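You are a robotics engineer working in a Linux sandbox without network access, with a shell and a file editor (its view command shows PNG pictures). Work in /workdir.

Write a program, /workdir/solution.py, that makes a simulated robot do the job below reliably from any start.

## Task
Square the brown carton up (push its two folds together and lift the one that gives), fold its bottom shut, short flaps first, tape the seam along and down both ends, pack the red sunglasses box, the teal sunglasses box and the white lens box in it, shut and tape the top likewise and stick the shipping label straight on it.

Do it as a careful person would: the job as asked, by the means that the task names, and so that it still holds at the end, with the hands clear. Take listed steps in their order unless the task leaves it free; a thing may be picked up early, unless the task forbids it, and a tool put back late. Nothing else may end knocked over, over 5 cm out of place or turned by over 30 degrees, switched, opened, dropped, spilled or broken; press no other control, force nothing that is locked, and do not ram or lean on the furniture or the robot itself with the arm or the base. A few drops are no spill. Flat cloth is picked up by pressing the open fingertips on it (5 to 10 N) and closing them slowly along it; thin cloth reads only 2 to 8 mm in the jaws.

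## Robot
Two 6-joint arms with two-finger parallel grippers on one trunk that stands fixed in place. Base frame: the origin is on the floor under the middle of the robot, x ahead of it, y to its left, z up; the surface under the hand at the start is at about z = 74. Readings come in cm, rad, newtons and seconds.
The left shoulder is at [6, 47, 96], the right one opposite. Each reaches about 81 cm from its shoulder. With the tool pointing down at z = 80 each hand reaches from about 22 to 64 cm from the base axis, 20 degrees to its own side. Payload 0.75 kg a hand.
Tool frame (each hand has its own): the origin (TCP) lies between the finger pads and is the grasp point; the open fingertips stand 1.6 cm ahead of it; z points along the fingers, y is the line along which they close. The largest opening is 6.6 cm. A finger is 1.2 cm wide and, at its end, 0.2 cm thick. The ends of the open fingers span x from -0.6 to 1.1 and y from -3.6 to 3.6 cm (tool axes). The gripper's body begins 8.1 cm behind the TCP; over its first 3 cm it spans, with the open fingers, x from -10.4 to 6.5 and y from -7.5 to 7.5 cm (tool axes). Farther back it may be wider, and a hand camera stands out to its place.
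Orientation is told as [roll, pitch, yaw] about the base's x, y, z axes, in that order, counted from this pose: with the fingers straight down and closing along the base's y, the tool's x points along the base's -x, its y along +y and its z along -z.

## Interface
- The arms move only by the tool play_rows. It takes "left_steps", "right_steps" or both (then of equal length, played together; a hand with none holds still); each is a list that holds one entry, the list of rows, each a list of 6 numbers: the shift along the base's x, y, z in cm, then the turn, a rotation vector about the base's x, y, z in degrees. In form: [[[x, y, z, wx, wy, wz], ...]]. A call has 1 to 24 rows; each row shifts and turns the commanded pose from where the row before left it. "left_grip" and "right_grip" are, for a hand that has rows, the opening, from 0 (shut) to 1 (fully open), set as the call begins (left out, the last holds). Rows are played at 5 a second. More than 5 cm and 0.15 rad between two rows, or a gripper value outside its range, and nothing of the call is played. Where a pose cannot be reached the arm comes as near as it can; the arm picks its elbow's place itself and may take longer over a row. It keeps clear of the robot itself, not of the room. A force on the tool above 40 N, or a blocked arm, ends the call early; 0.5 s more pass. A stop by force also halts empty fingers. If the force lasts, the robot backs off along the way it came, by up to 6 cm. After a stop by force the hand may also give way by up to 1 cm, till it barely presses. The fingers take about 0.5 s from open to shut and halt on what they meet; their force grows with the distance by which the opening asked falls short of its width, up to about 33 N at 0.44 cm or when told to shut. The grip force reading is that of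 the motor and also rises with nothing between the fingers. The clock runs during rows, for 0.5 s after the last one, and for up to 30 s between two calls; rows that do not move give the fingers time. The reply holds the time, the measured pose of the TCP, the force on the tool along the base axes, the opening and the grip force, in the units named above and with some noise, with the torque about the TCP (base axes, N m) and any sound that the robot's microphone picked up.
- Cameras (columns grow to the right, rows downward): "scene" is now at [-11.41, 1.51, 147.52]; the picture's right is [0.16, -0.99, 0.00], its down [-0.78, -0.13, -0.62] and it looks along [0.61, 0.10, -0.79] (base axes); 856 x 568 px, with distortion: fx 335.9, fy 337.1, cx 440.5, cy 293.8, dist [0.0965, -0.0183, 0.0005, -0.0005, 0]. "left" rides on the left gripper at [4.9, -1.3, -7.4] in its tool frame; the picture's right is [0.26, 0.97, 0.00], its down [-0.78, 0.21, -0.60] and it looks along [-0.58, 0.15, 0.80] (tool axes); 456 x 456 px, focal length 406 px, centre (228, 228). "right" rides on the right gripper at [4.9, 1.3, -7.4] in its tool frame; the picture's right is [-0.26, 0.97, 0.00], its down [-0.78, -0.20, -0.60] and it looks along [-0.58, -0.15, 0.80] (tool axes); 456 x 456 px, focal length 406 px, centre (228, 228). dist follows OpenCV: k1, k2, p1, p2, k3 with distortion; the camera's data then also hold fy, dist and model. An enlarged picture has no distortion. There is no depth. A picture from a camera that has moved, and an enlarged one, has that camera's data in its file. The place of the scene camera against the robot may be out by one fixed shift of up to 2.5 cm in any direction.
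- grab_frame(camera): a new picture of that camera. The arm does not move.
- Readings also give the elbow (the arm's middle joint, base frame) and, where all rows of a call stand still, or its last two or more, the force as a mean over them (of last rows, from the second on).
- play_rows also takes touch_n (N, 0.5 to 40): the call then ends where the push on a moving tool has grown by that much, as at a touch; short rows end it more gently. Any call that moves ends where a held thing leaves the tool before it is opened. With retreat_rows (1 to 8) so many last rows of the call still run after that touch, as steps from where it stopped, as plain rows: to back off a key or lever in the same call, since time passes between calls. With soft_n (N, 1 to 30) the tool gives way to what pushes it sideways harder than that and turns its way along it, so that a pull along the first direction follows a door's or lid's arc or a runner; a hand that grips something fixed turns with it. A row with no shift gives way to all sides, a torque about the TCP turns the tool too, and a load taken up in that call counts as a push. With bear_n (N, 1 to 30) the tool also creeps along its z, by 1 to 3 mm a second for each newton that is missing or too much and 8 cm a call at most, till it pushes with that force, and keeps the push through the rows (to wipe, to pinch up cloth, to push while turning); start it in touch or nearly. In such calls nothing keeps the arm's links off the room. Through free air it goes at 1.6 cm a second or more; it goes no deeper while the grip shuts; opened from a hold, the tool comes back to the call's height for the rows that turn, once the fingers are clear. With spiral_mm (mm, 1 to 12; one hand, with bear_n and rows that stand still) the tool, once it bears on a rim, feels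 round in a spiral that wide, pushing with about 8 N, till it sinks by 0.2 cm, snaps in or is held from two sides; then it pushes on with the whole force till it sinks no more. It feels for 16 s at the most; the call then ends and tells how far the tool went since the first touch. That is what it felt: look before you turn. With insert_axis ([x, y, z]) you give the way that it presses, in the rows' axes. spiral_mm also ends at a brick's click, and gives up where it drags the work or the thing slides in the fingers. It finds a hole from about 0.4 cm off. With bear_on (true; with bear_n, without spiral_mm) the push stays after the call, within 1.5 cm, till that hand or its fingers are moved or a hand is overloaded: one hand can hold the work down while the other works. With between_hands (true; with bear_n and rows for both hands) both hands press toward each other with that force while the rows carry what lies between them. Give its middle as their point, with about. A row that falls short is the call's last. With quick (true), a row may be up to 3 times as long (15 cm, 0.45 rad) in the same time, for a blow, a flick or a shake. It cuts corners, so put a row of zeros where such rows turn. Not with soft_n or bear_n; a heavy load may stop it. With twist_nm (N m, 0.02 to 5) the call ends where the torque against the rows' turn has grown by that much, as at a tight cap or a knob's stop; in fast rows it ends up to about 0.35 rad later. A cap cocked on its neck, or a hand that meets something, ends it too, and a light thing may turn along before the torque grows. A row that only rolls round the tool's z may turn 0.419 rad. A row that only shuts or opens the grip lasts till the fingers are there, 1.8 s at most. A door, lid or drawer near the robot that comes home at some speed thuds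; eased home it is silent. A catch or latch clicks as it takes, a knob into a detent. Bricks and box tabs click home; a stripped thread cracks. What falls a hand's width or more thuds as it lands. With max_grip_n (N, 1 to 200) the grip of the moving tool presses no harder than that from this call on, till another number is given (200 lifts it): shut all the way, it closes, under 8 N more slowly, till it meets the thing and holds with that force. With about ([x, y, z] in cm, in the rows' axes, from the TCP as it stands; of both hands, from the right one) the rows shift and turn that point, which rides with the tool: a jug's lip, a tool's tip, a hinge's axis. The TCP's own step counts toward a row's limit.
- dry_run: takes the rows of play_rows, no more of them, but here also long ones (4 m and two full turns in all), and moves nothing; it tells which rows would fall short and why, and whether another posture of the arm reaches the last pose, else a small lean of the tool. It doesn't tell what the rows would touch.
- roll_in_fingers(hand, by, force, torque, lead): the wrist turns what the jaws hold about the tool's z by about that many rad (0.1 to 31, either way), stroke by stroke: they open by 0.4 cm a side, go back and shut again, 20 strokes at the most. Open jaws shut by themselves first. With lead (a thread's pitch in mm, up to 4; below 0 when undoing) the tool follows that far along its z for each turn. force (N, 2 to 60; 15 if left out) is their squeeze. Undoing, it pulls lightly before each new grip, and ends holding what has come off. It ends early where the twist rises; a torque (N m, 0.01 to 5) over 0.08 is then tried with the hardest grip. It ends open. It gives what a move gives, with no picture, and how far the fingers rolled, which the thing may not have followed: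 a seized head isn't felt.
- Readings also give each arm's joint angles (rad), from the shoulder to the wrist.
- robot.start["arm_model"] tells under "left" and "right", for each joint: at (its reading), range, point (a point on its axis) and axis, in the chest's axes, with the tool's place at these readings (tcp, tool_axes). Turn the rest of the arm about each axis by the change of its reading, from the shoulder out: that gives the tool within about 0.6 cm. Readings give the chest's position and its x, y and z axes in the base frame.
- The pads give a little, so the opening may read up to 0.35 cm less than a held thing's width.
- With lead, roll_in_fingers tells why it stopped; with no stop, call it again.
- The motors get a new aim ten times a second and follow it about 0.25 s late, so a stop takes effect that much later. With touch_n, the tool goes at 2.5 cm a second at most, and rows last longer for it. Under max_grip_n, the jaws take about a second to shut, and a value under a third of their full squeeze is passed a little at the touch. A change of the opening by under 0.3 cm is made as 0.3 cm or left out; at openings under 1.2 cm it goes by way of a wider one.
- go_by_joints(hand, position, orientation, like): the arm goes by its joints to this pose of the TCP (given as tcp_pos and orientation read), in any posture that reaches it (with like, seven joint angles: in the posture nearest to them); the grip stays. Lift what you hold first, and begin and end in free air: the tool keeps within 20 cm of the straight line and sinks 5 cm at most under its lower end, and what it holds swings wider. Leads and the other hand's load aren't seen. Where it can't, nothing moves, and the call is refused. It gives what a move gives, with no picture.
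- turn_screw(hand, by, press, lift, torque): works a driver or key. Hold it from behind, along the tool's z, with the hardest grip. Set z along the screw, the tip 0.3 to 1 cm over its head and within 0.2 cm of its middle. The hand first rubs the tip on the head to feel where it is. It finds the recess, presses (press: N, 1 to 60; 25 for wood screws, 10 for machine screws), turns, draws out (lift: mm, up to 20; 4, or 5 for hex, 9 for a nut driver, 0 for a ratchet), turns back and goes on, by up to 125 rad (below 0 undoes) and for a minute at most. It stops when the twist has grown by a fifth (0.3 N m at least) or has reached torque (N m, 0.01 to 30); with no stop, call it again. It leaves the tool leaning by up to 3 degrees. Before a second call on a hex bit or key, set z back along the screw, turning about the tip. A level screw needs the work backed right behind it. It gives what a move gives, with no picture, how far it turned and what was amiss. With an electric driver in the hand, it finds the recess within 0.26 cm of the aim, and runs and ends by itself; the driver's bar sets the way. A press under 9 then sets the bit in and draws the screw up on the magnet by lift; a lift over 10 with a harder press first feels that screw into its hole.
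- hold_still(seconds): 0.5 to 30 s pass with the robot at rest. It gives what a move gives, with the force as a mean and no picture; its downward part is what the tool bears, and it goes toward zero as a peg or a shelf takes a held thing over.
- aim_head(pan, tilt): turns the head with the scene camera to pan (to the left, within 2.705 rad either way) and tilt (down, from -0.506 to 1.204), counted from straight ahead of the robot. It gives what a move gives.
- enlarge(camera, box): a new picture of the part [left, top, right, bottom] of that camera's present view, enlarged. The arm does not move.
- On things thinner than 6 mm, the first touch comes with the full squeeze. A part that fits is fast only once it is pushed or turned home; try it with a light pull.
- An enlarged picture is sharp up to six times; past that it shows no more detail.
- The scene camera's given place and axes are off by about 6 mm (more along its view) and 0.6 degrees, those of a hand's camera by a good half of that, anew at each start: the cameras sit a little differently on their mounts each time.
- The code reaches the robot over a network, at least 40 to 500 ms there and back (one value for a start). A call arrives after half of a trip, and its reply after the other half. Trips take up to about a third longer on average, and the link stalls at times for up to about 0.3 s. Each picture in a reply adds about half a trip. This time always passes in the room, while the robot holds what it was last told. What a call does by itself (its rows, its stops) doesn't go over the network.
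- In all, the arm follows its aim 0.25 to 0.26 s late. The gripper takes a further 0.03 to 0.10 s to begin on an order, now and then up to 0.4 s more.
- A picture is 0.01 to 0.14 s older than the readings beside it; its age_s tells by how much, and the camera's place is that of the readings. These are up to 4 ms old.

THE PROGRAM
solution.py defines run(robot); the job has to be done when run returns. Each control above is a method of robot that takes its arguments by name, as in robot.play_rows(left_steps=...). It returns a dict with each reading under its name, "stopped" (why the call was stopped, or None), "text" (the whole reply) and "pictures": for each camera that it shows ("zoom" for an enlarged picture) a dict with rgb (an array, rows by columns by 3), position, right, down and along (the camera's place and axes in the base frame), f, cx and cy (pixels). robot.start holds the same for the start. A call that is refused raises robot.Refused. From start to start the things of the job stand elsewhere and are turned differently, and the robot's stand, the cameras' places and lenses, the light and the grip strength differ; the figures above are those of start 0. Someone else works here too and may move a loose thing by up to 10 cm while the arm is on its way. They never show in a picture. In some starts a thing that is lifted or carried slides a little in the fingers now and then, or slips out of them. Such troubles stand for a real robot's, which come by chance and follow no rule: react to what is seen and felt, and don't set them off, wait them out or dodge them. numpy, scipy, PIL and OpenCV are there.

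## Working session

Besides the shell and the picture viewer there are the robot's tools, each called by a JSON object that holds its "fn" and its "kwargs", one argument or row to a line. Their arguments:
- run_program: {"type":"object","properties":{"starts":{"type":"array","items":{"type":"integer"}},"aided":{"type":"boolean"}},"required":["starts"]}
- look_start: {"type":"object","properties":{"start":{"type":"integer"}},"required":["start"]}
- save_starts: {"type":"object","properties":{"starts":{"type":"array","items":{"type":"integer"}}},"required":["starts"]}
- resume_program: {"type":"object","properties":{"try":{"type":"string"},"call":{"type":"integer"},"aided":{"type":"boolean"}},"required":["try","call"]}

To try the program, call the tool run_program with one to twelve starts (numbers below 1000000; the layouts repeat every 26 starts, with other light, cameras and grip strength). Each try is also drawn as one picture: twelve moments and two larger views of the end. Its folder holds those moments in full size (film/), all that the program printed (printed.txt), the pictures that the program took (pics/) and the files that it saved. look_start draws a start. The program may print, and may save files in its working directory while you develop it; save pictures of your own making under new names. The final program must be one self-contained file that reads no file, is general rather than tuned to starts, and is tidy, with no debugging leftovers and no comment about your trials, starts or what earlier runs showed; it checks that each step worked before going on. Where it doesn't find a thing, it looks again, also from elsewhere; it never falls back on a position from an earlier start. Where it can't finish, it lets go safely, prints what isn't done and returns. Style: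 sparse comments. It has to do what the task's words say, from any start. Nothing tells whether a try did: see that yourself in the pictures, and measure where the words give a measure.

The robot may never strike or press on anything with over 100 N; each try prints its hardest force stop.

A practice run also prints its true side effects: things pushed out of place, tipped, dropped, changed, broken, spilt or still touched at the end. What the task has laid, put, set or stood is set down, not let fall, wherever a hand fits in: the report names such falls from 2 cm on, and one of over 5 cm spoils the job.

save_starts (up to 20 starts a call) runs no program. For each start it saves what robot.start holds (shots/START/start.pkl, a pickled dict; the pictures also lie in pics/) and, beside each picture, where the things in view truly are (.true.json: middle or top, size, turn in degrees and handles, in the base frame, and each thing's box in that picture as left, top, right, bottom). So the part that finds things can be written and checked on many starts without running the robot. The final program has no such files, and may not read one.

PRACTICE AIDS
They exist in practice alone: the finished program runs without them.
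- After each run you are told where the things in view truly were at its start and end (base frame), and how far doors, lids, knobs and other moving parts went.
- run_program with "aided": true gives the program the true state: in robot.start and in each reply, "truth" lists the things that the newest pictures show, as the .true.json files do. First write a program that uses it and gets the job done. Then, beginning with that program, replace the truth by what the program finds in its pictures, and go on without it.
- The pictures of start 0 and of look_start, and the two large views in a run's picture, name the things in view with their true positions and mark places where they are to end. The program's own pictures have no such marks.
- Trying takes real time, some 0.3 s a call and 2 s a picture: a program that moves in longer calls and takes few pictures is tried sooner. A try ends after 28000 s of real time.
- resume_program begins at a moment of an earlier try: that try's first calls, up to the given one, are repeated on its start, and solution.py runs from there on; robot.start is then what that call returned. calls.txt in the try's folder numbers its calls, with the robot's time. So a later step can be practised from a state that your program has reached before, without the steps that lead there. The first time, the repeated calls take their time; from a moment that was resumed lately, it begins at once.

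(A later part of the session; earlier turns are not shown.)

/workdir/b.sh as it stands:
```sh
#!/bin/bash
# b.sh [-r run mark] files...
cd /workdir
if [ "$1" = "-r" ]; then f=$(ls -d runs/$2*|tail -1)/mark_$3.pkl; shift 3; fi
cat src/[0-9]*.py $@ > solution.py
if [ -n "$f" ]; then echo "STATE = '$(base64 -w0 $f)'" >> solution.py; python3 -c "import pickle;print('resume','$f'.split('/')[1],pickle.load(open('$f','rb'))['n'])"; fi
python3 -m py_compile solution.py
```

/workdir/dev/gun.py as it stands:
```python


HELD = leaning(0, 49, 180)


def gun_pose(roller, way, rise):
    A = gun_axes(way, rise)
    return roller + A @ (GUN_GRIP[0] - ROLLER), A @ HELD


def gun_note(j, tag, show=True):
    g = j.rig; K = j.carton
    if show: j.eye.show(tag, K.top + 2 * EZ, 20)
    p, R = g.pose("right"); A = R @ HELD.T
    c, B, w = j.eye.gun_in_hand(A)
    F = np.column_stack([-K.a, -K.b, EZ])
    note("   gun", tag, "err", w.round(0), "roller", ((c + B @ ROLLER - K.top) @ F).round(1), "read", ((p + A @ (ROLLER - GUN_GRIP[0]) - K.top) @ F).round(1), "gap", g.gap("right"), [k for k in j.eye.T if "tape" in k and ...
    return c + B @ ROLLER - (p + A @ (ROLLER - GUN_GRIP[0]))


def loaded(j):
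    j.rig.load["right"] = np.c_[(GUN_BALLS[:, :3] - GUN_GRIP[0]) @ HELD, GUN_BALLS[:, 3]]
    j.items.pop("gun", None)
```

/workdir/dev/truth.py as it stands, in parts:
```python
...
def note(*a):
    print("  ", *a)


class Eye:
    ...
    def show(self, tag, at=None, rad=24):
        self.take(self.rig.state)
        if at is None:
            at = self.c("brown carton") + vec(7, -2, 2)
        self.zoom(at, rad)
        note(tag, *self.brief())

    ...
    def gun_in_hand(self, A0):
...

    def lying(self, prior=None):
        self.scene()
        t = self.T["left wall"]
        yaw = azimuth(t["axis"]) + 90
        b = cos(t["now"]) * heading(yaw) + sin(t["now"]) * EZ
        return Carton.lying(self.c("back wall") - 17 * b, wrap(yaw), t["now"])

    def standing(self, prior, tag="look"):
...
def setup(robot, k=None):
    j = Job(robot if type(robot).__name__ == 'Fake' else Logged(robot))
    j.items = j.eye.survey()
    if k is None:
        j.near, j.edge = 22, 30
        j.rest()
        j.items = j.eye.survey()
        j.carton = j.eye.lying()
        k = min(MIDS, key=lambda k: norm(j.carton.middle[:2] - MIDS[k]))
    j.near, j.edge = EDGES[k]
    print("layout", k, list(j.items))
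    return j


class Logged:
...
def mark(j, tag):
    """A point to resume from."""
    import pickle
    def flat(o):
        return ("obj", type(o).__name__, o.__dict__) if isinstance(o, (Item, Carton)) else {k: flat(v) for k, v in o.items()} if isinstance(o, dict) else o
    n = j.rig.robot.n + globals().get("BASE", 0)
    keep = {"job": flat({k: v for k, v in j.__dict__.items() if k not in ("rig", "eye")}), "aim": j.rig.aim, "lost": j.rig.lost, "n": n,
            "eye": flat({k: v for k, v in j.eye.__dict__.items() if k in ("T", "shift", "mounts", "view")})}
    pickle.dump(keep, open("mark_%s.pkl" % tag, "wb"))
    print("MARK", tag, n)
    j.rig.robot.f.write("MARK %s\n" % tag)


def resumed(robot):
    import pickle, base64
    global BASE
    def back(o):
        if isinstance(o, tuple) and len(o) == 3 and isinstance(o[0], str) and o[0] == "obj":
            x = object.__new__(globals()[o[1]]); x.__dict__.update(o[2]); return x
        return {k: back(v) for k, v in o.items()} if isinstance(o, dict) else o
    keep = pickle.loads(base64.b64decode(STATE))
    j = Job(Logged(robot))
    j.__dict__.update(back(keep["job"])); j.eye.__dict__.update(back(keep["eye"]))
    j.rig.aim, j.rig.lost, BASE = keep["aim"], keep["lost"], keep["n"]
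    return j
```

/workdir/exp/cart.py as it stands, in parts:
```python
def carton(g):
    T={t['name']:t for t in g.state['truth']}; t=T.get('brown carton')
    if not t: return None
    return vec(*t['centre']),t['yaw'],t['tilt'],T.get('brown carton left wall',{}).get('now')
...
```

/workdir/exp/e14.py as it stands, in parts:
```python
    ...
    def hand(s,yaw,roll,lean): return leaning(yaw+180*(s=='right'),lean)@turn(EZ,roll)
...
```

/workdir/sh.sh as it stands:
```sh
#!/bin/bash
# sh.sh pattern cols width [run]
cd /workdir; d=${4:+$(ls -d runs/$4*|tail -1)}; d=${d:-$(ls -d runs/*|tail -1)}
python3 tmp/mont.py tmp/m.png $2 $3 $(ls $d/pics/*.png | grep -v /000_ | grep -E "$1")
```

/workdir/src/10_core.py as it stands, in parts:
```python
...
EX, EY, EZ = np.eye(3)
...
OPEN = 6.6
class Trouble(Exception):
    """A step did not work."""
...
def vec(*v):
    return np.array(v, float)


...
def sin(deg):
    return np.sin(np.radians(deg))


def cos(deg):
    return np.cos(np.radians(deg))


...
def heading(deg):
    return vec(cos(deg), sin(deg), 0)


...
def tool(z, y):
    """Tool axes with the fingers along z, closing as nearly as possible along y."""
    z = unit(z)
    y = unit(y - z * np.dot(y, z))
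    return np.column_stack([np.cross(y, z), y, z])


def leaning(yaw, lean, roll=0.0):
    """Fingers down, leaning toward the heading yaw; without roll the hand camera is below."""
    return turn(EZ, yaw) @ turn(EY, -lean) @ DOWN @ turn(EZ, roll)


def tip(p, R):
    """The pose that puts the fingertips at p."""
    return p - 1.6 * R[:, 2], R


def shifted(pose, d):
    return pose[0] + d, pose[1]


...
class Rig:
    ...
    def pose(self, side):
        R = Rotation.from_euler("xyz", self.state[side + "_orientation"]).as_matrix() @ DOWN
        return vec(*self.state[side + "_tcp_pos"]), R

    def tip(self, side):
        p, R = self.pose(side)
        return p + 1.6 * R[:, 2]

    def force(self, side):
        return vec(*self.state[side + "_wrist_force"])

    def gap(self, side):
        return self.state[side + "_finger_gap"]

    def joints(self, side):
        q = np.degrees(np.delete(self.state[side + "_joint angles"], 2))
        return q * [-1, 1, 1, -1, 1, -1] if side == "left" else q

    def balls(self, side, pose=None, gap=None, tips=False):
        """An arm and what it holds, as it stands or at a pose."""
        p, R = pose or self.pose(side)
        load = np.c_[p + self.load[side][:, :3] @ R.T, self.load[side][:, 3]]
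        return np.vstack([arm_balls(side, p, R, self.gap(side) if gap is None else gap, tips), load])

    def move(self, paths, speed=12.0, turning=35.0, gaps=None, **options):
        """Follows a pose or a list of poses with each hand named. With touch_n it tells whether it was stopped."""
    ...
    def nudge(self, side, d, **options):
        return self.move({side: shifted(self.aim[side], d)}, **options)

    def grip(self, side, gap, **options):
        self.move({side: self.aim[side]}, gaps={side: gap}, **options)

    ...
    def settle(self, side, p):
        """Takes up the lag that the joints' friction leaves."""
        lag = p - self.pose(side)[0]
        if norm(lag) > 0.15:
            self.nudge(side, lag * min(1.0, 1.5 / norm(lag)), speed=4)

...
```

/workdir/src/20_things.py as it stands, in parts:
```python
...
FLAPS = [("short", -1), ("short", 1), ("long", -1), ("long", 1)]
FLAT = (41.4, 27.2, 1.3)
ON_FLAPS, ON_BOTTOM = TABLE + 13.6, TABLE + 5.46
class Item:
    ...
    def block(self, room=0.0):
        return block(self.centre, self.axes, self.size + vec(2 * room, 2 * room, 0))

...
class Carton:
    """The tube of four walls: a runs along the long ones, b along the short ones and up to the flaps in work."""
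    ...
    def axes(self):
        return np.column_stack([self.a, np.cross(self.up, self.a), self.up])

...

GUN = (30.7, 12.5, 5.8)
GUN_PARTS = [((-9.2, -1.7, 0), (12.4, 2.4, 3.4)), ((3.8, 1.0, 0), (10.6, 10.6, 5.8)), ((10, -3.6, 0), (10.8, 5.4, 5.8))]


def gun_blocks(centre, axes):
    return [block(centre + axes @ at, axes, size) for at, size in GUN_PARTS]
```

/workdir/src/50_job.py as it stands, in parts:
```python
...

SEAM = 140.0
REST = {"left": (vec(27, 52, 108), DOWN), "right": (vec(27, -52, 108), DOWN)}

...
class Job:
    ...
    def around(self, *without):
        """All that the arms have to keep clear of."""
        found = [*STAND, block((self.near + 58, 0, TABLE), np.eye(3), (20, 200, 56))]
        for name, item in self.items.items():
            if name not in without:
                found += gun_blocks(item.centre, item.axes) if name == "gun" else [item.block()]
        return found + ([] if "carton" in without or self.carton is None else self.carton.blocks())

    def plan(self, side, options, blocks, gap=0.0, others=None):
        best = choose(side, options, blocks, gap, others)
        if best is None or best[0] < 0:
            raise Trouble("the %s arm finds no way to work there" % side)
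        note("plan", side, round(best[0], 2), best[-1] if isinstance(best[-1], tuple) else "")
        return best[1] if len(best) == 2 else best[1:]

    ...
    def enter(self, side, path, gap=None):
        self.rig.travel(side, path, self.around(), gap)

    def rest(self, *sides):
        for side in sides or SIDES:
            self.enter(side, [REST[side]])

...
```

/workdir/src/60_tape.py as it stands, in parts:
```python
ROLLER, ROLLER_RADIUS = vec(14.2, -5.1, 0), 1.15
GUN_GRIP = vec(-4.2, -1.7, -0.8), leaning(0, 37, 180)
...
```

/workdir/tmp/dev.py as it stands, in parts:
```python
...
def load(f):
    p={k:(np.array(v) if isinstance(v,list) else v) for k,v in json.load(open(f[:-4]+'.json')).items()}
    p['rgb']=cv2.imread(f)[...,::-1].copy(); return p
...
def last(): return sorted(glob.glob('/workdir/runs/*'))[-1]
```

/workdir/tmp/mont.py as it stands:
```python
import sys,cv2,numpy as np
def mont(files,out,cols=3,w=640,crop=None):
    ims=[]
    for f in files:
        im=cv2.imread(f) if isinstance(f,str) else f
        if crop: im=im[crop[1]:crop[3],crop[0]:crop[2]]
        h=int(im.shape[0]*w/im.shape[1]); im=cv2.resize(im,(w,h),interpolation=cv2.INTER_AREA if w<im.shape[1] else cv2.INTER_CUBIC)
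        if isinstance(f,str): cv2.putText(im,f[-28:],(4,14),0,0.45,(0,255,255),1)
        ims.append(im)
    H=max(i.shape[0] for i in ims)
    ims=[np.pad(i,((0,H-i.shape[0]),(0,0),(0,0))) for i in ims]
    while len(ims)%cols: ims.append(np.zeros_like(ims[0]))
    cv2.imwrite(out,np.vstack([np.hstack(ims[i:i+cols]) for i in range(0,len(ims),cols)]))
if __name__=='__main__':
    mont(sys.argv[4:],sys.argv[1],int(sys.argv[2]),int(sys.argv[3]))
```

{"fn": "resume_program", "kwargs": {
  "try": "053_start1",
  "call": 215,
  "aided": true
}}

```text
start 1: the program ran to its end; ended at 509 s after 18 calls; force stops 0; side effects: parcel gun is still touched; picture: runs/054_start1/film.png
truly, at the start (base frame, cm): brown carton middle [34.7, -12.3, 74.2], turned -76.0 degrees; red sunglasses box middle [41.1, 8.3, 76.1], turned 13.0 degrees; brown carton inside top [30.4, -13.4, 82.8], turned -76.0 degrees; teal sunglasses box middle [43.6, 19.9, 76.1], turned 9.0 degrees; white lens box middle [59.5, 5.6, 76.0], turned -164.0 degrees; shipping label middle [58.3, 22.5, 81.5], turned -93.0 degrees; brown carton left wall middle [33.9, -8.9, 74.9], turned to 2.0 degrees (shut 90.0, open 0.0); brown carton left bottom flap middle [25.2, -11.1, 74.9], turned to 0.0 degrees (shut 90.0, open 0.0); brown carton front bottom flap middle [25.6, -14.6, 74.2], turned to 0.0 degrees (shut 90.0, open 0.0); brown carton left top flap middle [42.6, -6.7, 74.9], turned to 0.0 degrees (shut 90.0, open 0.0); brown carton back wall middle [39.0, -28.7, 75.2], turned to 178.0 degrees (shut 90.0, open 0.0); brown carton back bottom flap middle [29.9, -31.1, 75.2], turned to 0.0 degrees (shut 90.0, open 0.0); brown carton front top flap middle [43.8, -10.0, 74.2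], turned to 0.0 degrees (shut 90.0, open 0.0); brown carton back top flap middle [48.1, -26.4, 75.2], turned to 0.0 degrees (shut 90.0, open 0.0); label feeder middle [60.9, 22.4, 77.7], turned -93.0 degrees
truly, at the end (base frame, cm): brown carton middle [34.7, -16.5, 87.6], turned -41.0 degrees; red sunglasses box middle [34.4, 28.0, 76.1], turned 16.0 degrees; brown carton inside top [40.4, -10.0, 92.1], turned -41.0 degrees; teal sunglasses box middle [43.6, 19.9, 76.1], turned 9.0 degrees; shipping label middle [58.3, 22.5, 81.5], turned -93.0 degrees; red tape gun middle [46.9, -14.0, 108.7], turned -66.0 degrees; brown carton left bottom flap middle [34.6, -4.9, 92.3], turned to 90.0 degrees (shut 90.0, open 0.0); brown carton left wall middle [31.4, -2.0, 87.6], turned to 89.0 degrees (shut 90.0, open 0.0); brown carton front bottom flap middle [37.6, -13.2, 92.8], turned to 89.4 degrees (shut 90.0, open 0.0); brown carton back bottom flap middle [43.5, -6.9, 92.7], turned to 90.3 degrees (shut 90.0, open 0.0); brown carton left top flap middle [31.3, -2.0, 78.7], turned to -0.9 degrees (shut 90.0, open 0.0); brown carton right bottom flap middle [46.5, -15.2, 92.3], turned to 90.0 degrees (shut 90.0, open 0.0); brown carton back wall middle [46.4, -3.6, 87.6], turned to 91.0 degrees (shut 90.0, open 0.0); brown carton right wall middle [49.7, -18.1, 87.6], turned to 89.0 degrees (shut 90.0, open 0.0); brown carton front top flap middle [34.7, -16.5, 78.3], turned to 0.7 degrees (shut 90.0, open 0.0); label feeder middle [60.9, 22.4, 77.7], turned -93.0 degrees
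truly, parts that move: brown carton left wall turns from 90 (shut) to 0 (open) degrees: 2 at the start, 2 to 89.3 on the way, 89 at the end; brown carton left bottom flap turns from 90 (shut) to 0 (open) degrees: 0 at the start, 0 to 90 on the way, 90 at the end; brown carton front bottom flap turns from 90 (shut) to 0 (open) degrees: 0 at the start, 0 to 89.4 on the way, 89.4 at the end; brown carton left top flap turns from 90 (shut) to 0 (open) degrees: 0 at the start, -0.9 to 0 on the way, -0.9 at the end; brown carton back wall turns from 90 (shut) to 0 (open) degrees: 178 at the start, 90.7 to 178 on the way, 91 at the end; brown carton back bottom flap turns from 90 (shut) to 0 (open) degrees: 0 at the start, 0 to 90.3 on the way, 90.3 at the end; brown carton front top flap turns from 90 (shut) to 0 (open) degrees: 0 at the start, 0 to 0.8 on the way, 0.7 at the end; brown carton back top flap turns from 90 (shut) to 0 (open) degrees: 0 at the start, 0 to 2.2 on the way, 1.4 at the end
      gun aligned err [-2.  0.  1.] roller [-15.9   0.2  -5.1] read [-15.4  -0.2  -5. ] gap 2.19 []
-13.51 -5.5 100 [ 6.8  2.6 -2.2]
      gun  err [-3.  0.  1.] roller [-14.    0.2  -5.1] read [-13.6  -0.3  -5. ] gap 2.19 []
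-12.31 -5.5 100 [ 9.6  0.4 -2.5]
      gun  err [-2.  0.  1.] roller [-13.8   0.2  -5.1] read [-13.3  -0.2  -4.9] gap 2.19 []
-12.31 -3 100 [ 0.  -2.5 -6.8]
      gun  err [-3. -0.  1.] roller [-13.7   0.4  -2.6] read [-13.3  -0.1  -2.5] gap 2.19 []
-12.31 -1 100 [-3.4 -2.2 -5.4]
    {'backB': 90, 'frontB': 89, 'leftB': 90, 'leftwall': 89, 'rightB': 90} [34.7, -16.5, 87.6] -41.0 90
      gun  err [-3.  0.  1.] roller [-13.2   0.1   0.2] read [-12.8  -0.4   0.4] gap 2.19 []
-12.01 0 100 [-5.  -1.5 -6.8]
      gun  err [-2.  0.  1.] roller [-12.6  -0.    1.5] read [-12.2  -0.5   1.7] gap 2.19 []
-10.51 -0.5 95 [5.7 1.3 2.6]
      gun  err [-2. -0.  1.] roller [-11.2  -0.2   1. ] read [-10.8  -0.9   1.2] gap 2.19 []
-7 -1 90 [4.2 2.5 4.1]
    {'backB': 90, 'frontB': 89, 'leftB': 90, 'leftwall': 89, 'rightB': 90} [34.7, -16.5, 87.6] -41.0 90
      gun  err [0. 0. 0.] roller [-7.7 -0.6  1. ] read [-7.4 -0.9  1.2] gap 2.19 []
-3 -1 85 [3.8 1.7 3.1]
    {'backB': 90, 'frontB': 89, 'leftB': 90, 'leftwall': 89, 'rightB': 90} [34.7, -16.5, 87.6] -41.0 90
      gun  err [-3. -1.  1.] roller [-4.  -0.3  1. ] read [-3.5 -1.   1.3] gap 2.19 []
MARK half 229
   left up {'backB': 90, 'frontB': 89, 'leftB': 90, 'leftwall': 89, 'rightB': 90} [34.7, -16.5, 87.6] -41.0 90
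   left away {'backB': 90, 'frontB': 89, 'leftB': 90, 'leftwall': 89, 'rightB': 90} [34.7, -16.5, 87.6] -41.0 90
['brown carton', 'red sunglasses box', 'inside', 'teal sunglasses box', 'white lens box', 'shipping label', 'red tape gun', 'front bottom flap', 'right bottom flap', 'right top flap', 'front top flap', 'left bottom flap', 'left wall', 'back bottom flap', 'back wall', 'left top flap', 'back top flap', 'label feeder', 'right wall']
```

```bash
cd /workdir
./sh.sh 'zoom' 3 520
```

```text
(no output)
```

View /workdir/tmp/m.png

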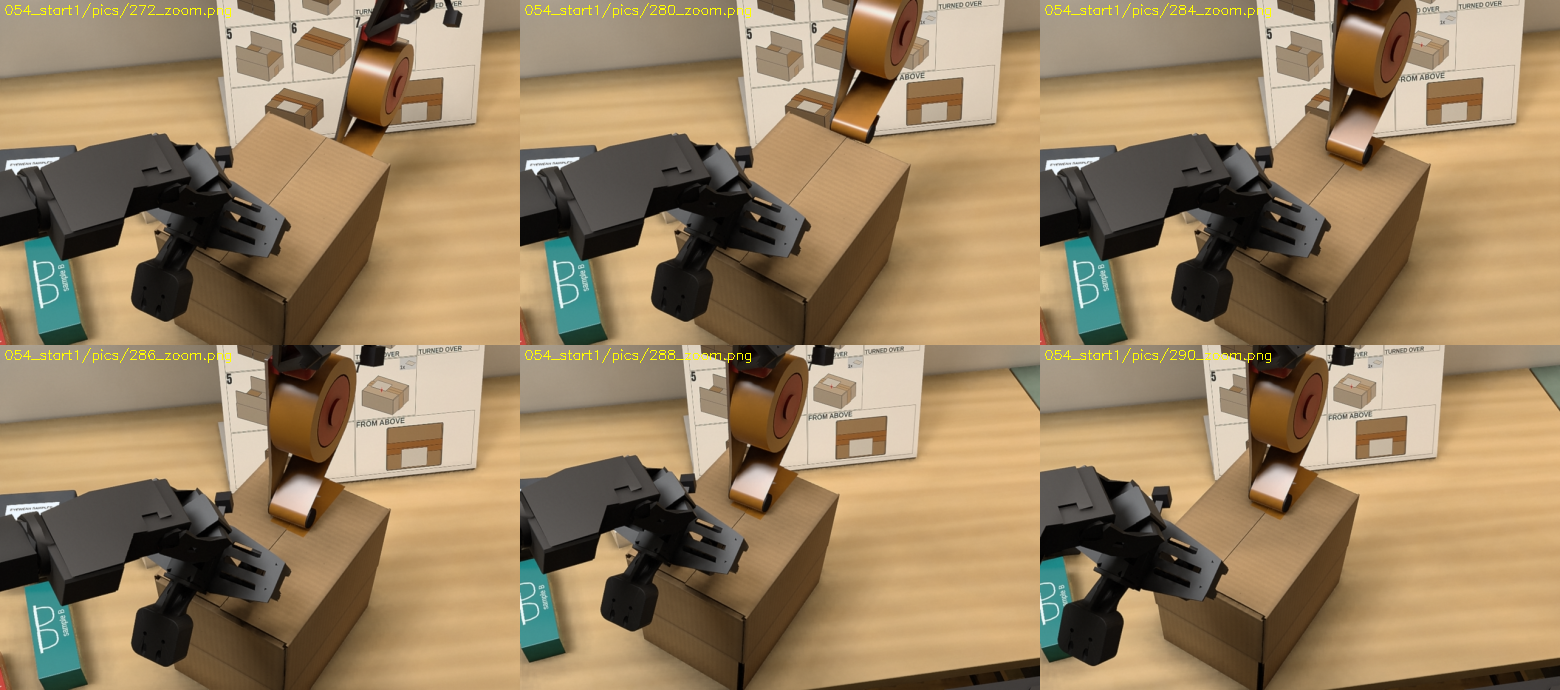

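```bash
cd /workdir
cat > dev/t6.py <<'E'


def run(robot):
    j = resumed(robot); g = j.rig; loaded(j)
    K = j.carton; X = -K.a; Y = -K.b; F = np.column_stack([X, Y, EZ])
    L = 12.36 + ROLLER_RADIUS
    def at(x, z, e): return gun_pose(K.top + F @ (vec(x, 0, z) + off), X, e)
    def read(pose=None):
        p, R = pose or g.pose("right")
        return (p + R @ HELD.T @ (ROLLER - GUN_GRIP[0]) - K.top) @ F
    off = read(g.aim["right"]) - (-3, 0, -1); print("off", off)
    g.nudge("left", 4 * EZ + 2 * X, speed=5)
    others = np.vstack([g.balls("right", at(*s)) for s in ((-3, 1, 85), (3, 1, 70), (8, 1, 55), (L, 1, 40), (L, -6, 25), (L, -6, 70))])
    options = []
    for lean, aside, q, x in product((20, 30, 40), (-30, -15, 0, 15, 30), (1, -1), (-3, 0, 3)):
        R = tool(-cos(lean) * EZ + sin(lean) * Y + sin(aside) * X, q * X)
        options.append((lean / 60 + abs(aside) / 60, [tip(K.top + x * X - 6.3 * Y + z * EZ, R) for z in (5, 0)], (lean, aside, q, x)))
    hold, _ = j.plan("left", options, j.around("carton"), 4, [others])
    j.carton.flaps = dict.fromkeys(FLAPS, 90)
    j.enter("left", hold, 4)
    g.move({"left": shifted(hold[1], -1.2 * EZ)}, speed=4)
    print(g.force("left"))
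    gun_note(j, "held"); mark(j, "side")
    for x, z, e in ((3, -0.5, 70), (8, -0.2, 52), (11.5, 0, 40), (L - 0.3, -1.0, 33), (L - 1.2, -2.5, 30), (L - 1.2, -5.5, 30), (L - 1.2, -5.5, 45), (L - 1, -5.5, 60), (L, -5.5, 72), (L + 4, -5.5, 72)):
        off[1] -= 0.6 * read()[1]
        g.move({"right": at(x, z, e)}, speed=3, turning=12)
        print(x, z, e, g.force("right"), g.state.get("sound"), g.joints("right").round())
        gun_note(j, "", z < -5 or e == 40)
    print(list(j.eye.T))
E
./b.sh -r 054 half dev/truth.py dev/gun.py dev/t6.py
```

```text
resume 054_start1 229
```

{"fn": "resume_program", "kwargs": {
  "try": "054_start1",
  "call": 229,
  "aided": true
}}

```text
start 1: the program ran to its end; ended at 551 s after 24 calls; force stops 0; side effects: parcel back bottom is still touched; parcel gun is still touched; picture: runs/055_start1/film.png
truly, at the start (base frame, cm): brown carton middle [34.7, -12.3, 74.2], turned -76.0 degrees; red sunglasses box middle [41.1, 8.3, 76.1], turned 13.0 degrees; brown carton inside top [30.4, -13.4, 82.8], turned -76.0 degrees; teal sunglasses box middle [43.6, 19.9, 76.1], turned 9.0 degrees; white lens box middle [59.5, 5.6, 76.0], turned -164.0 degrees; shipping label middle [58.3, 22.5, 81.5], turned -93.0 degrees; brown carton left wall middle [33.9, -8.9, 74.9], turned to 2.0 degrees (shut 90.0, open 0.0); brown carton left bottom flap middle [25.2, -11.1, 74.9], turned to 0.0 degrees (shut 90.0, open 0.0); brown carton front bottom flap middle [25.6, -14.6, 74.2], turned to 0.0 degrees (shut 90.0, open 0.0); brown carton left top flap middle [42.6, -6.7, 74.9], turned to 0.0 degrees (shut 90.0, open 0.0); brown carton back wall middle [39.0, -28.7, 75.2], turned to 178.0 degrees (shut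 90.0, open 0.0); brown carton back bottom flap middle [29.9, -31.1, 75.2], turned to 0.0 degrees (shut 90.0, open 0.0); brown carton front top flap middle [43.8, -10.0, 74.2], turned to 0.0 degrees (shut 90.0, open 0.0); brown carton back top flap middle [48.1, -26.4, 75.2], turned to 0.0 degrees (shut 90.0, open 0.0); label feeder middle [60.9, 22.4, 77.7], turned -93.0 degrees
truly, at the end (base frame, cm): brown carton middle [33.9, -16.8, 87.6], turned -42.0 degrees; red sunglasses box middle [34.4, 28.0, 76.1], turned 16.0 degrees; brown carton inside top [39.7, -10.3, 92.1], turned -42.0 degrees; teal sunglasses box middle [43.6, 19.9, 76.1], turned 9.0 degrees; shipping label middle [58.3, 22.5, 81.5], turned -93.0 degrees; brown carton back bottom flap middle [42.8, -7.2, 92.7], turned to 90.3 degrees (shut 90.0, open 0.0); red tape gun middle [28.7, -0.9, 108.7], turned -45.0 degrees; brown carton back wall middle [45.7, -4.0, 87.6], turned to 91.0 degrees (shut 90.0, open 0.0); brown carton left bottom flap middle [33.9, -5.2, 92.3], turned to 90.0 degrees (shut 90.0, open 0.0); brown carton front bottom flap middle [36.8, -13.6, 92.7], turned to 90.3 degrees (shut 90.0, open 0.0); brown carton left wall middle [30.7, -2.3, 87.6], turned to 89.0 degrees (shut 90.0, open 0.0); brown carton back top flap middle [45.9, -3.8, 78.3], turned to -3.8 degrees (shut 90.0, open 0.0); brown carton left top flap middle [30.6, -2.2, 78.6], turned to -0.9 degrees (shut 90.0, open 0.0); brown carton front top flap middle [34.2, -16.5, 78.3], turned to 5.3 degrees (shut 90.0, open 0.0); brown carton right top flap middle [48.9, -18.5, 78.6], turned to -0.7 degrees (shut 90.0, open 0.0); label feeder middle [60.9, 22.4, 77.7], turned -93.0 degrees
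truly, parts that move: brown carton left wall turns from 90 (shut) to 0 (open) degrees: 2 at the start, 2 to 89 on the way, 89 at the end; brown carton left bottom flap turns from 90 (shut) to 0 (open) degrees: 0 at the start, 0 to 90 on the way, 90 at the end; brown carton front bottom flap turns from 90 (shut) to 0 (open) degrees: 0 at the start, 0 to 90.3 on the way, 90.3 at the end; brown carton left top flap turns from 90 (shut) to 0 (open) degrees: 0 at the start, -0.9 to 0 on the way, -0.9 at the end; brown carton back wall turns from 90 (shut) to 0 (open) degrees: 178 at the start, 91 to 178 on the way, 91 at the end; brown carton back bottom flap turns from 90 (shut) to 0 (open) degrees: 0 at the start, 0 to 90.3 on the way, 90.3 at the end; brown carton front top flap turns from 90 (shut) to 0 (open) degrees: 0 at the start, 0 to 5.3 on the way, 5.3 at the end; brown carton back top flap turns from 90 (shut) to 0 (open) degrees: 0 at the start, -3.8 to 0 on the way, -3.8 at the end
6] read [3.  0.  1.9] gap 2.19 []
8 -0.2 52 [-1.2 -4.4 -5.8] None [ 81.  21.  64. -49.  76.  21.]
      gun  err [-2. -1.  1.] roller [7.1 0.8 2. ] read [ 8.  -0.   2.3] gap 2.19 []
11.5 0 40 [ 0.3 -5.1 -5.9] None [ 89.  34.  52. -59.  86.  20.]
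    {'backB': 90, 'frontB': 89, 'frontT': 3, 'leftB': 90, 'leftwall': 89, 'rightB': 90} [34.1, -16.5, 87.6] -42.0 90
      gun  err [-2. -1.  1.] roller [10.6  0.6  2.1] read [11.6 -0.1  2.3] gap 2.19 []
13.209999999999999 -1.0 33 [ 0.  -6.7 -6. ] None [ 93.  42.  45. -65.  90.  19.]
      gun  err [-3. -2.  1.] roller [12.3  0.8  1.2] read [13.2 -0.1  1.3] gap 2.19 []
12.31 -2.5 30 [-0.3  2.6  3. ] None [ 93.  42.  49. -68.  90.  20.]
      gun  err [-3. -2.  2.] roller [10.9  0.8  1.1] read [11.9 -0.2  1. ] gap 2.19 []
12.31 -5.5 30 [-1.1  2.1  5.4] None [ 93.  42.  54. -69.  88.  23.]
    {'backB': 90, 'frontB': 89, 'frontT': 3, 'leftB': 90, 'leftwall': 89, 'rightB': 90} [34.1, -16.5, 87.6] -42.0 90
      gun  err [-3. -3.  8.] roller [9.6 1.1 0.9] read [11.5 -0.3 -0.8] gap 2.35 []
12.31 -5.5 45 [0.3 7.5 8.3] None [ 89.  31.  63. -60.  80.  25.]
    {'backB': 90, 'frontB': 89, 'frontT': 4, 'leftB': 90, 'leftwall': 89, 'rightB': 90} [34.0, -16.7, 87.6] -42.0 90
      gun  err [-8. -5. 10.] roller [8.3 1.5 1.1] read [11.1 -0.5 -1. ] gap 2.4 []
12.51 -5.5 60 [ 1.1  6.2 12.9] None [ 82.  20.  70. -49.  70.  27.]
    {'backB': 90, 'backT': -3, 'frontB': 89, 'frontT': 4, 'leftB': 90, 'leftwall': 89, 'rightB': 90} [34.0, -16.7, 87.6] -42.0 90
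      gun  err [-6. -5. 10.] roller [7.5 1.4 1.1] read [10.9 -0.6 -0.3] gap 2.4 []
13.51 -5.5 72 [ 4.2  3.2 16.1] None [ 76.  12.  75. -38.  62.  25.]
    {'backB': 90, 'backT': -3, 'frontB': 89, 'frontT': 5, 'leftB': 90, 'leftwall': 89, 'rightB': 90} [34.0, -16.7, 87.6] -42.0 90
      gun  err [-7. -4. 10.] roller [7.3 1.3 1. ] read [10.9 -0.6  0.3] gap 2.43 []
17.509999999999998 -5.5 72 [ 1.3 -3.3 13.4] None [ 80.  15.  72. -39.  66.  27.]
    {'backB': 90, 'backT': -4, 'frontB': 90, 'frontT': 5, 'leftB': 90, 'leftwall': 89, 'rightB': 90} [33.9, -16.8, 87.6] -42.0 90
      gun  err [-8. -5. 10.] roller [11.3  2.3  1. ] read [15.   0.2  0.2] gap 2.43 []
['brown carton', 'red sunglasses box', 'inside', 'teal sunglasses box', 'white lens box', 'shipping label', 'red tape gun', 'front bottom flap', 'right bottom flap', 'right top flap', 'front top flap', 'left bottom flap', 'left wall', 'back bottom flap', 'back wall', 'left top flap', 'back top flap', 'label feeder', 'right wall']
```

```bash
cd /workdir && grep -v "^truly" runs/055_start1/printed.txt | head -12 | cut -c1-200; ./sh.sh 'zoom' 4 400
```

```text
off [-0.   -1.11  3.08]
   plan left 0.81 (40, -15, 1, 3)
[-1.1  3.6 17.5]
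   held {'backB': 90, 'frontB': 89, 'frontT': 3, 'leftB': 90, 'leftwall': 89, 'rightB': 90} [34.2, -16.5, 87.6] -42.0 90
      gun held err [-4. -1.  1.] roller [-3.8 -0.   1. ] read [-3.2 -0.8  1.3] gap 2.19 []
MARK side 237
3 -0.5 70 [-2.3 -4.2 -6.6] None [ 63.  10.  74. -27.  63.  11.]
      gun  err [-2. -1.  1.] roller [2.4 0.9 1.6] read [3.  0.  1.9] gap 2.19 []
8 -0.2 52 [-1.2 -4.4 -5.8] None [ 81.  21.  64. -49.  76.  21.]
      gun  err [-2. -1.  1.] roller [7.1 0.8 2. ] read [ 8.  -0.   2.3] gap 2.19 []
11.5 0 40 [ 0.3 -5.1 -5.9] None [ 89.  34.  52. -59.  86.  20.]
    {'backB': 90, 'frontB': 89, 'frontT': 3, 'leftB': 90, 'leftwall': 89, 'rightB': 90} [34.1, -16.5, 87.6] -42.0 90
```

View /workdir/tmp/m.png

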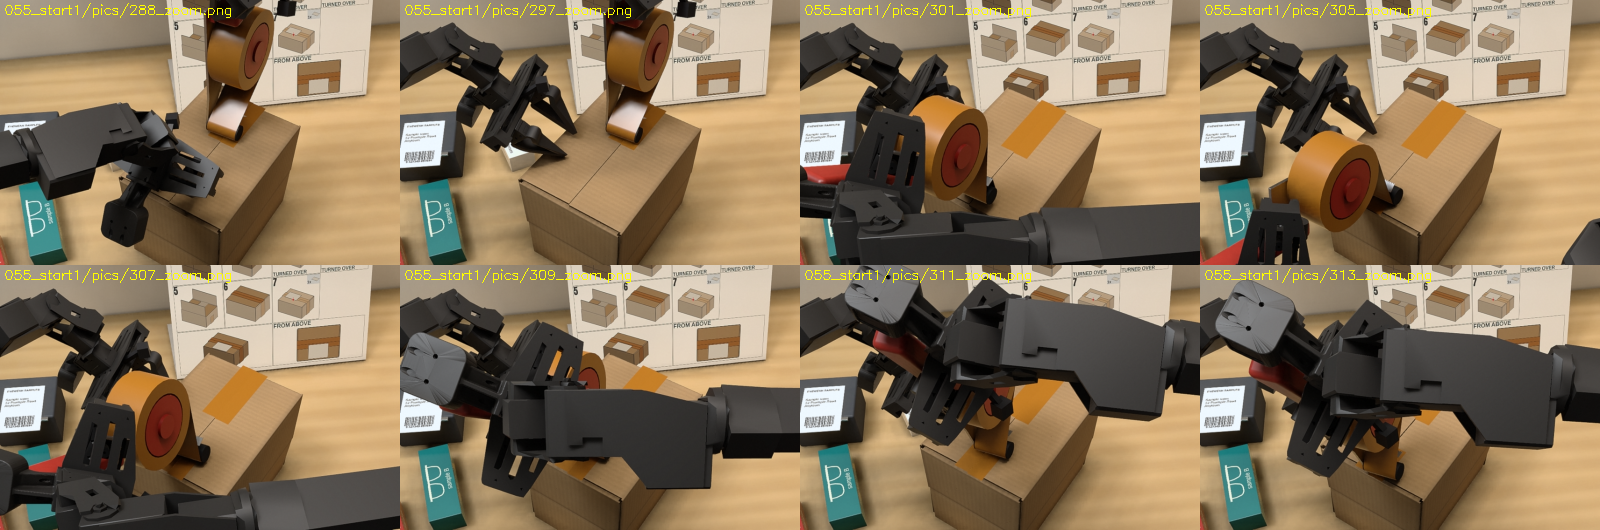

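```bash
cd /workdir
python3 - <<'E'
s=open('src/20_things.py').read()
s=s[:s.index("GUN = (30.7")]
s+='''GUN = (30.7, 12.5, 5.8)
GUN_PARTS = [((-9.2, -1.7, 0), (12.4, 2.4, 3.4)), ((3.8, 1.0, 0), (10.6, 10.6, 5.8)), ((10, -3.6, 0), (10.8, 5.4, 5.8))]
GUN_BALLS = np.array([(x, -1.7, 0, 1.8) for x in (-14, -10)] + [(3.8 + 2.6 * cos(t), 1 + 2.6 * sin(t), 0, 3.2) for t in range(0, 360, 60)]
                     + [(x, y, z, 1.6) for x, y in ((7, -4.5), (10.5, -3.5), (13.8, -4.6)) for z in (-1.5, 1.5)])
ROLLER, ROLLER_RADIUS = vec(14.2, -5.1, 0), 1.15

# The gun's head sinks in the fingers until its handle rests against the hand.
GUN_GRIP, GUN_TAKEN, GUN_HELD = vec(-4.2, -1.7, -0.5), leaning(0, 37, 180), leaning(0, 49, 180)


def gun_blocks(centre, axes):
    return [block(centre + axes @ at, axes, size) for at, size in GUN_PARTS]


class Stroke:
    """Leads the gun's roller along a seam: x runs along it from its middle, y across it and z up."""
    END = Carton.LONG + Carton.BOARD + ROLLER_RADIUS

    def __init__(self, rig, carton):
        way = carton.a * np.sign(carton.a @ heading(SEAM))
        self.rig, self.origin, self.axes = rig, carton.top, np.column_stack([way, np.cross(EZ, way), EZ])
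        self.aim, self.bias = vec(-self.END - 4, 0, 4, 100), np.zeros(3)

    def place(self, x, y, z):
        return self.origin + self.axes @ (x, y, z)

    def pose(self, x, y, z, rise):
        A = self.axes @ np.array([[-cos(rise), -sin(rise), 0], [0, 0, 1], [-sin(rise), cos(rise), 0]])
        return self.place(x, y, z) + A @ (GUN_GRIP - ROLLER), A @ GUN_HELD

    def path(self):
        e = self.END
        return [self.pose(x, 0, z, rise) for x, z, rise in ((-e - 4, 4, 100), (-e, -6, 100), (-e, 1, 100), (-3, 1, 85), (3, 1, 66), (e, 1, 33), (e, -6, 33), (e, -6, 62))]

    def read(self):
        p, R = self.rig.pose("right")
        return (p + R @ GUN_HELD.T @ (ROLLER - GUN_GRIP) - self.origin) @ self.axes + self.bias

    def step(self, dx=0.0, dz=0.0, rise=None):
        """Shifts the roller, steering it back onto the seam, and tells where it has got to."""
        self.aim += dx, np.clip(-0.5 * self.read()[1], -0.5, 0.5), dz, 0 if rise is None else rise - self.aim[3]
        self.rig.move({"right": self.pose(*self.aim)}, speed=3, turning=12)
        return self.read()
'''
open('src/20_things.py','w').write(s)
s=open('src/50_job.py').read()
s=s.replace("SEAM = 140.0\n","")
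open('src/50_job.py','w').write(s)
s=open('src/20_things.py').read()
s=s.replace("FLAT = (41.4","SEAM = 140.0\nFLAT = (41.4")
open('src/20_things.py','w').write(s)
s=open('dev/truth.py').read()
s=s.replace('''    def lying(self''','''    def roller(self, guess):
        p, R = self.rig.pose("right")
        c, A, w = self.gun_in_hand(R @ GUN_HELD.T)
        note("gun err", w.round(), "roller err", c + A @ ROLLER - guess, "gap", self.rig.gap("right"))
        return c + A @ ROLLER

    def lying(self''')
s=s.replace('''"aim": j.rig.aim, "lost": j.rig.lost,''','''"aim": j.rig.aim, "lost": j.rig.lost, "load": j.rig.load,''')
s=s.replace('''    return j
''','''    return j
''').replace('''keep["aim"], keep["lost"], keep["n"]
''','''keep["aim"], keep["lost"], keep["n"]
    j.rig.load = keep.get("load", j.rig.load)
''')
open('dev/truth.py','w').write(s)
E
cat > src/60_tape.py <<'E'

    # ------------------------------------------------------------ the tape

    def take_gun(self):
        rig = self.rig
        gun = self.items["gun"] = self.eye.gun()
        at = gun.at(*GUN_GRIP), gun.axes @ GUN_TAKEN
        self.enter("right", [shifted(at, 9 * EZ), at], 4.6)
        rig.move({"right": at}, speed=5)
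        rig.settle("right", at[0])
        rig.grip("right", 0, max_grip_n=200)
        self.gun_place = self.items.pop("gun"), rig.aim["right"]
        rig.nudge("right", 15 * EZ, speed=5)
        rig.load["right"] = np.c_[(GUN_BALLS[:, :3] - GUN_GRIP) @ GUN_HELD, GUN_BALLS[:, 3]]

    def return_gun(self):
        rig, (gun, at) = self.rig, self.gun_place
        self.enter("right", [shifted(at, 15 * EZ), at])
        rig.move({"right": shifted(at, 6 * EZ)}, speed=6)
        rig.move({"right": at}, speed=2)
        self.eye.show("gun down", gun.centre, 16)
        rig.grip("right", 4.6)
        rig.load["right"], self.items["gun"] = np.zeros((0, 4)), gun
        rig.nudge("right", 10 * EZ, speed=6)

    def hold_seam(self, stroke):
        """Presses both long flaps shut with the left fingers, near the end that is taped last."""
        rig, (way, across, _) = self.rig, stroke.axes.T
        gun = np.vstack([rig.balls("right", stroke.pose(x, 0, 1, rise), 2.2) for x, rise in ((-13, 100), (-7, 92), (-2, 85))])
        options = []
        for lean, q, x in product((20, 30, 40, 50), (1, -1), (7, 8.5, 10)):
            R = tool(-cos(lean) * EZ - sin(lean) * way, q * across)
            options.append((lean / 60 + (x - 7) / 6, [tip(stroke.place(x, 0, z), R) for z in (9, 3, 0)]))
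        hold = self.plan("left", options, self.around("carton"), OPEN, [gun])
        self.enter("left", hold, OPEN)
        rig.move({"left": hold[1]}, speed=5)
        rig.move({"left": shifted(hold[2], 0.5 * EZ)}, speed=3, gaps={"left": 4.0})
        rig.move({"left": shifted(hold[2], -1.2 * EZ)}, speed=3, gaps={"left": 3.0})
        self.carton.flaps = dict.fromkeys(FLAPS, 90.0)

    def hold_beside(self, stroke):
        """Holds the carton down beside the seam."""
        rig, (way, across, _) = self.rig, stroke.axes.T
        gun = np.vstack([rig.balls("right", pose) for pose in stroke.path()[3:]])
        options = []
        for lean, aside, q, x in product((20, 30, 40, 50), range(-30, 31, 15), (1, -1), (-3, 0, 3, 6)):
            R = tool(-cos(lean) * EZ + sin(lean) * across + sin(aside) * way, q * way)
            options.append((lean / 80 + abs(aside) / 60, [tip(stroke.place(x, -6.3, z), R) for z in (5, 0)]))
        hold = self.plan("left", options, self.around("carton"), 4.0, [gun])
        rig.nudge("left", 4 * EZ + 2 * way, speed=5)
        self.enter("left", hold, 4.0)
        rig.move({"left": shifted(hold[1], -0.8 * EZ)}, speed=4)

    def align(self, stroke):
        stroke.bias += (self.eye.roller(stroke.place(*stroke.read())) - stroke.origin) @ stroke.axes - stroke.read()

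    def lay_tape(self, stroke):
        """Rolls up one end, along the seam and down the other end. The roller's readings tell where the edges are."""
        end = stroke.END
        self.enter("right", stroke.path())
        self.align(stroke)
        for _ in range(3):
            at = stroke.step(0, np.clip(-6.2 - stroke.read()[2], -8, 8) * 0.8)
        note("low", at)
        xs = [stroke.step(-end - 2 - at[0])[0]]
        while len(xs) < 3 or xs[-1] - xs[-3] > 0.55 or xs[-1] < -end - 1.3:
            if len(xs) > 9:
                raise Trouble("the roller finds no wall")
            xs.append(stroke.step(0.8)[0])
        note("wall", np.array(xs), stroke.aim)
        self.eye.roller(stroke.place(*stroke.read()))
        at = stroke.read()
        while at[2] < -1.8:
            at = stroke.step(0, 1.2)
            note("up", at, stroke.aim)
        wall = at[0]
        while at[0] < wall + 0.5 and at[2] < 2.5:
            at = stroke.step(0, 0.4)
            note("edge", at, stroke.aim)
        stroke.step(0.6, -1.0)
        at = stroke.step(1.2, -1.2)
        top = at[2]
        note("top", at, stroke.aim)
        self.eye.roller(stroke.place(*stroke.read()))
        for x, rise in ((-7, 92), (-3, 85), (0, 76), (3, 66), (6, 55), (8.5, 44), (10, 35)):
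            at = stroke.step(x - at[0], min(0.0, top - at[2] + 0.2) + max(-0.8, top - 1.2 - stroke.aim[2]), rise)
            note("along", at, stroke.aim, self.rig.force("right"))
            if x == -3:
                self.hold_beside(stroke)
                self.align(stroke)
                self.eye.show("half", stroke.origin, 20)
                top = stroke.read()[2]
        top = at[2]
        while at[2] > top - 0.55 and at[0] < end + 2:
            at = stroke.step(0.5, rise=33)
            note("edge", at, stroke.aim)
        self.eye.roller(stroke.place(*stroke.read()))
        stroke.step(-0.3, -1.0)
        at = stroke.step(-1.7, -1.2)
        for _ in range(8):
            note("down", at, stroke.aim)
            if at[2] < top - 6.7:
                break
            at = stroke.step(0, -1.2)
        self.eye.roller(stroke.place(*stroke.read()))
        self.eye.show("down", stroke.origin, 20)
        for rise in (48, 62):
            note("cut", stroke.step(0.5, rise=rise), self.rig.state["text"][-200:])
        stroke.step(5)
        stroke.step(2, 9)
E
cat > dev/t6.py <<'E'


def run(robot):
    j = resumed(robot); g = j.rig
    s = Stroke(g, j.carton)
    j.take_gun(); mark(j, "gun")
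    j.hold_seam(s); j.eye.show("held"); mark(j, "hold")
    j.lay_tape(s); mark(j, "laid")
    g.nudge("left", 5 * EZ); j.rest("left")
    j.return_gun(); j.rest(); j.carton = j.eye.standing(j.carton); mark(j, "taped")
E
./b.sh -r 050 longs dev/truth.py dev/t6.py
```

```text
resume 050_start1 193
```

{"fn": "resume_program", "kwargs": {
  "try": "050_start1",
  "call": 193,
  "aided": true
}}

```text
start 1: the program crashed; ended at 460 s after 8 calls; force stops 0; side effects: parcel gun is still touched; picture: runs/056_start1/film.png
truly, at the start (base frame, cm): brown carton middle [34.7, -12.3, 74.2], turned -76.0 degrees; red sunglasses box middle [41.1, 8.3, 76.1], turned 13.0 degrees; brown carton inside top [30.4, -13.4, 82.8], turned -76.0 degrees; teal sunglasses box middle [43.6, 19.9, 76.1], turned 9.0 degrees; white lens box middle [59.5, 5.6, 76.0], turned -164.0 degrees; shipping label middle [58.3, 22.5, 81.5], turned -93.0 degrees; brown carton left wall middle [33.9, -8.9, 74.9], turned to 2.0 degrees (shut 90.0, open 0.0); brown carton left bottom flap middle [25.2, -11.1, 74.9], turned to 0.0 degrees (shut 90.0, open 0.0); brown carton front bottom flap middle [25.6, -14.6, 74.2], turned to 0.0 degrees (shut 90.0, open 0.0); brown carton left top flap middle [42.6, -6.7, 74.9], turned to 0.0 degrees (shut 90.0, open 0.0); brown carton back wall middle [39.0, -28.7, 75.2], turned to 178.0 degrees (shut 90.0, open 0.0); brown carton back bottom flap middle [29.9, -31.1, 75.2], turned to 0.0 degrees (shut 90.0, open 0.0); brown carton front top flap middle [43.8, -10.0, 74.2], turned to 0.0 degrees (shut 90.0, open 0.0); brown carton back top flap middle [48.1, -26.4, 75.2], turned to 0.0 degrees (shut 90.0, open 0.0); label feeder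 middle [60.9, 22.4, 77.7], turned -93.0 degrees
truly, at the end (base frame, cm): brown carton middle [34.8, -16.4, 87.6], turned -41.0 degrees; red sunglasses box middle [34.4, 28.0, 76.1], turned 16.0 degrees; brown carton inside top [40.5, -9.9, 92.1], turned -41.0 degrees; teal sunglasses box middle [43.6, 19.9, 76.1], turned 9.0 degrees; white lens box middle [59.5, 5.6, 76.0], turned -164.0 degrees; shipping label middle [58.3, 22.5, 81.5], turned -93.0 degrees; red tape gun middle [45.7, -54.0, 89.1], turned 9.0 degrees; brown carton right wall middle [49.7, -18.0, 87.6], turned to 89.2 degrees (shut 90.0, open 0.0); brown carton right top flap middle [49.8, -18.0, 78.7], turned to -0.7 degrees (shut 90.0, open 0.0); brown carton right bottom flap middle [46.5, -15.1, 92.5], turned to 88.1 degrees (shut 90.0, open 0.0); brown carton front top flap middle [34.8, -16.4, 78.3], turned to 0.2 degrees (shut 90.0, open 0.0); brown carton front bottom flap middle [37.0, -13.8, 95.3], turned to 53.0 degrees (shut 90.0, open 0.0)
truly, parts that move: brown carton left wall turns from 90 (shut) to 0 (open) degrees: 2 at the start, 2 to 89.3 on the way, 89.2 at the end; brown carton left bottom flap turns from 90 (shut) to 0 (open) degrees: 0 at the start, 0 to 90 on the way, 88 at the end; brown carton front bottom flap turns from 90 (shut) to 0 (open) degrees: 0 at the start, 0 to 90.3 on the way, 53 at the end; brown carton left top flap turns from 90 (shut) to 0 (open) degrees: 0 at the start, -0.9 to 0 on the way, -0.9 at the end; brown carton back wall turns from 90 (shut) to 0 (open) degrees: 178 at the start, 90.7 to 178 on the way, 90.8 at the end; brown carton back bottom flap turns from 90 (shut) to 0 (open) degrees: 0 at the start, 0 to 90.3 on the way, 53.1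 at the end; brown carton front top flap turns from 90 (shut) to 0 (open) degrees: 0 at the start, -1.4 to 0.2 on the way, 0.2 at the end; brown carton back top flap turns from 90 (shut) to 0 (open) degrees: 0 at the start, 0 to 2.6 on the way, 2.2 at the end
Traceback (most recent call last):
  File "solution.py", line 1277, in run
    j.take_gun(); mark(j, "gun")
                  ~~~~^^^^^^^^^^
  File "solution.py", line 1254, in mark
    pickle.dump(keep, open("mark_%s.pkl" % tag, "wb"))
    ~~~~~~~~~~~^^^^^^^^^^^^^^^^^^^^^^^^^^^^^^^^^^^^^^^
_pickle.PicklingError: Can't pickle <class '<run_path>.Item'>: import of module '<run_path>' failed
```

```bash
cd /workdir && python3 - <<'E'
s=open('dev/truth.py').read()
s=s.replace('''return ("obj", type(o).__name__, o.__dict__) if isinstance(o, (Item, Carton)) else {k: flat(v) for k, v in o.items()} if isinstance(o, dict) else o''',
'''return ("obj", type(o).__name__, o.__dict__) if isinstance(o, (Item, Carton)) else {k: flat(v) for k, v in o.items()} if isinstance(o, dict) else type(o)(map(flat, o)) if type(o) in (tuple, list) else o''')
s=s.replace('''        return {k: back(v) for k, v in o.items()} if isinstance(o, dict) else o''','''        return {k: back(v) for k, v in o.items()} if isinstance(o, dict) else type(o)(map(back, o)) if type(o) in (tuple, list) else o''')
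open('dev/truth.py','w').write(s)
E
./b.sh -r 050 longs dev/truth.py dev/t6.py
```

```text
resume 050_start1 193
```

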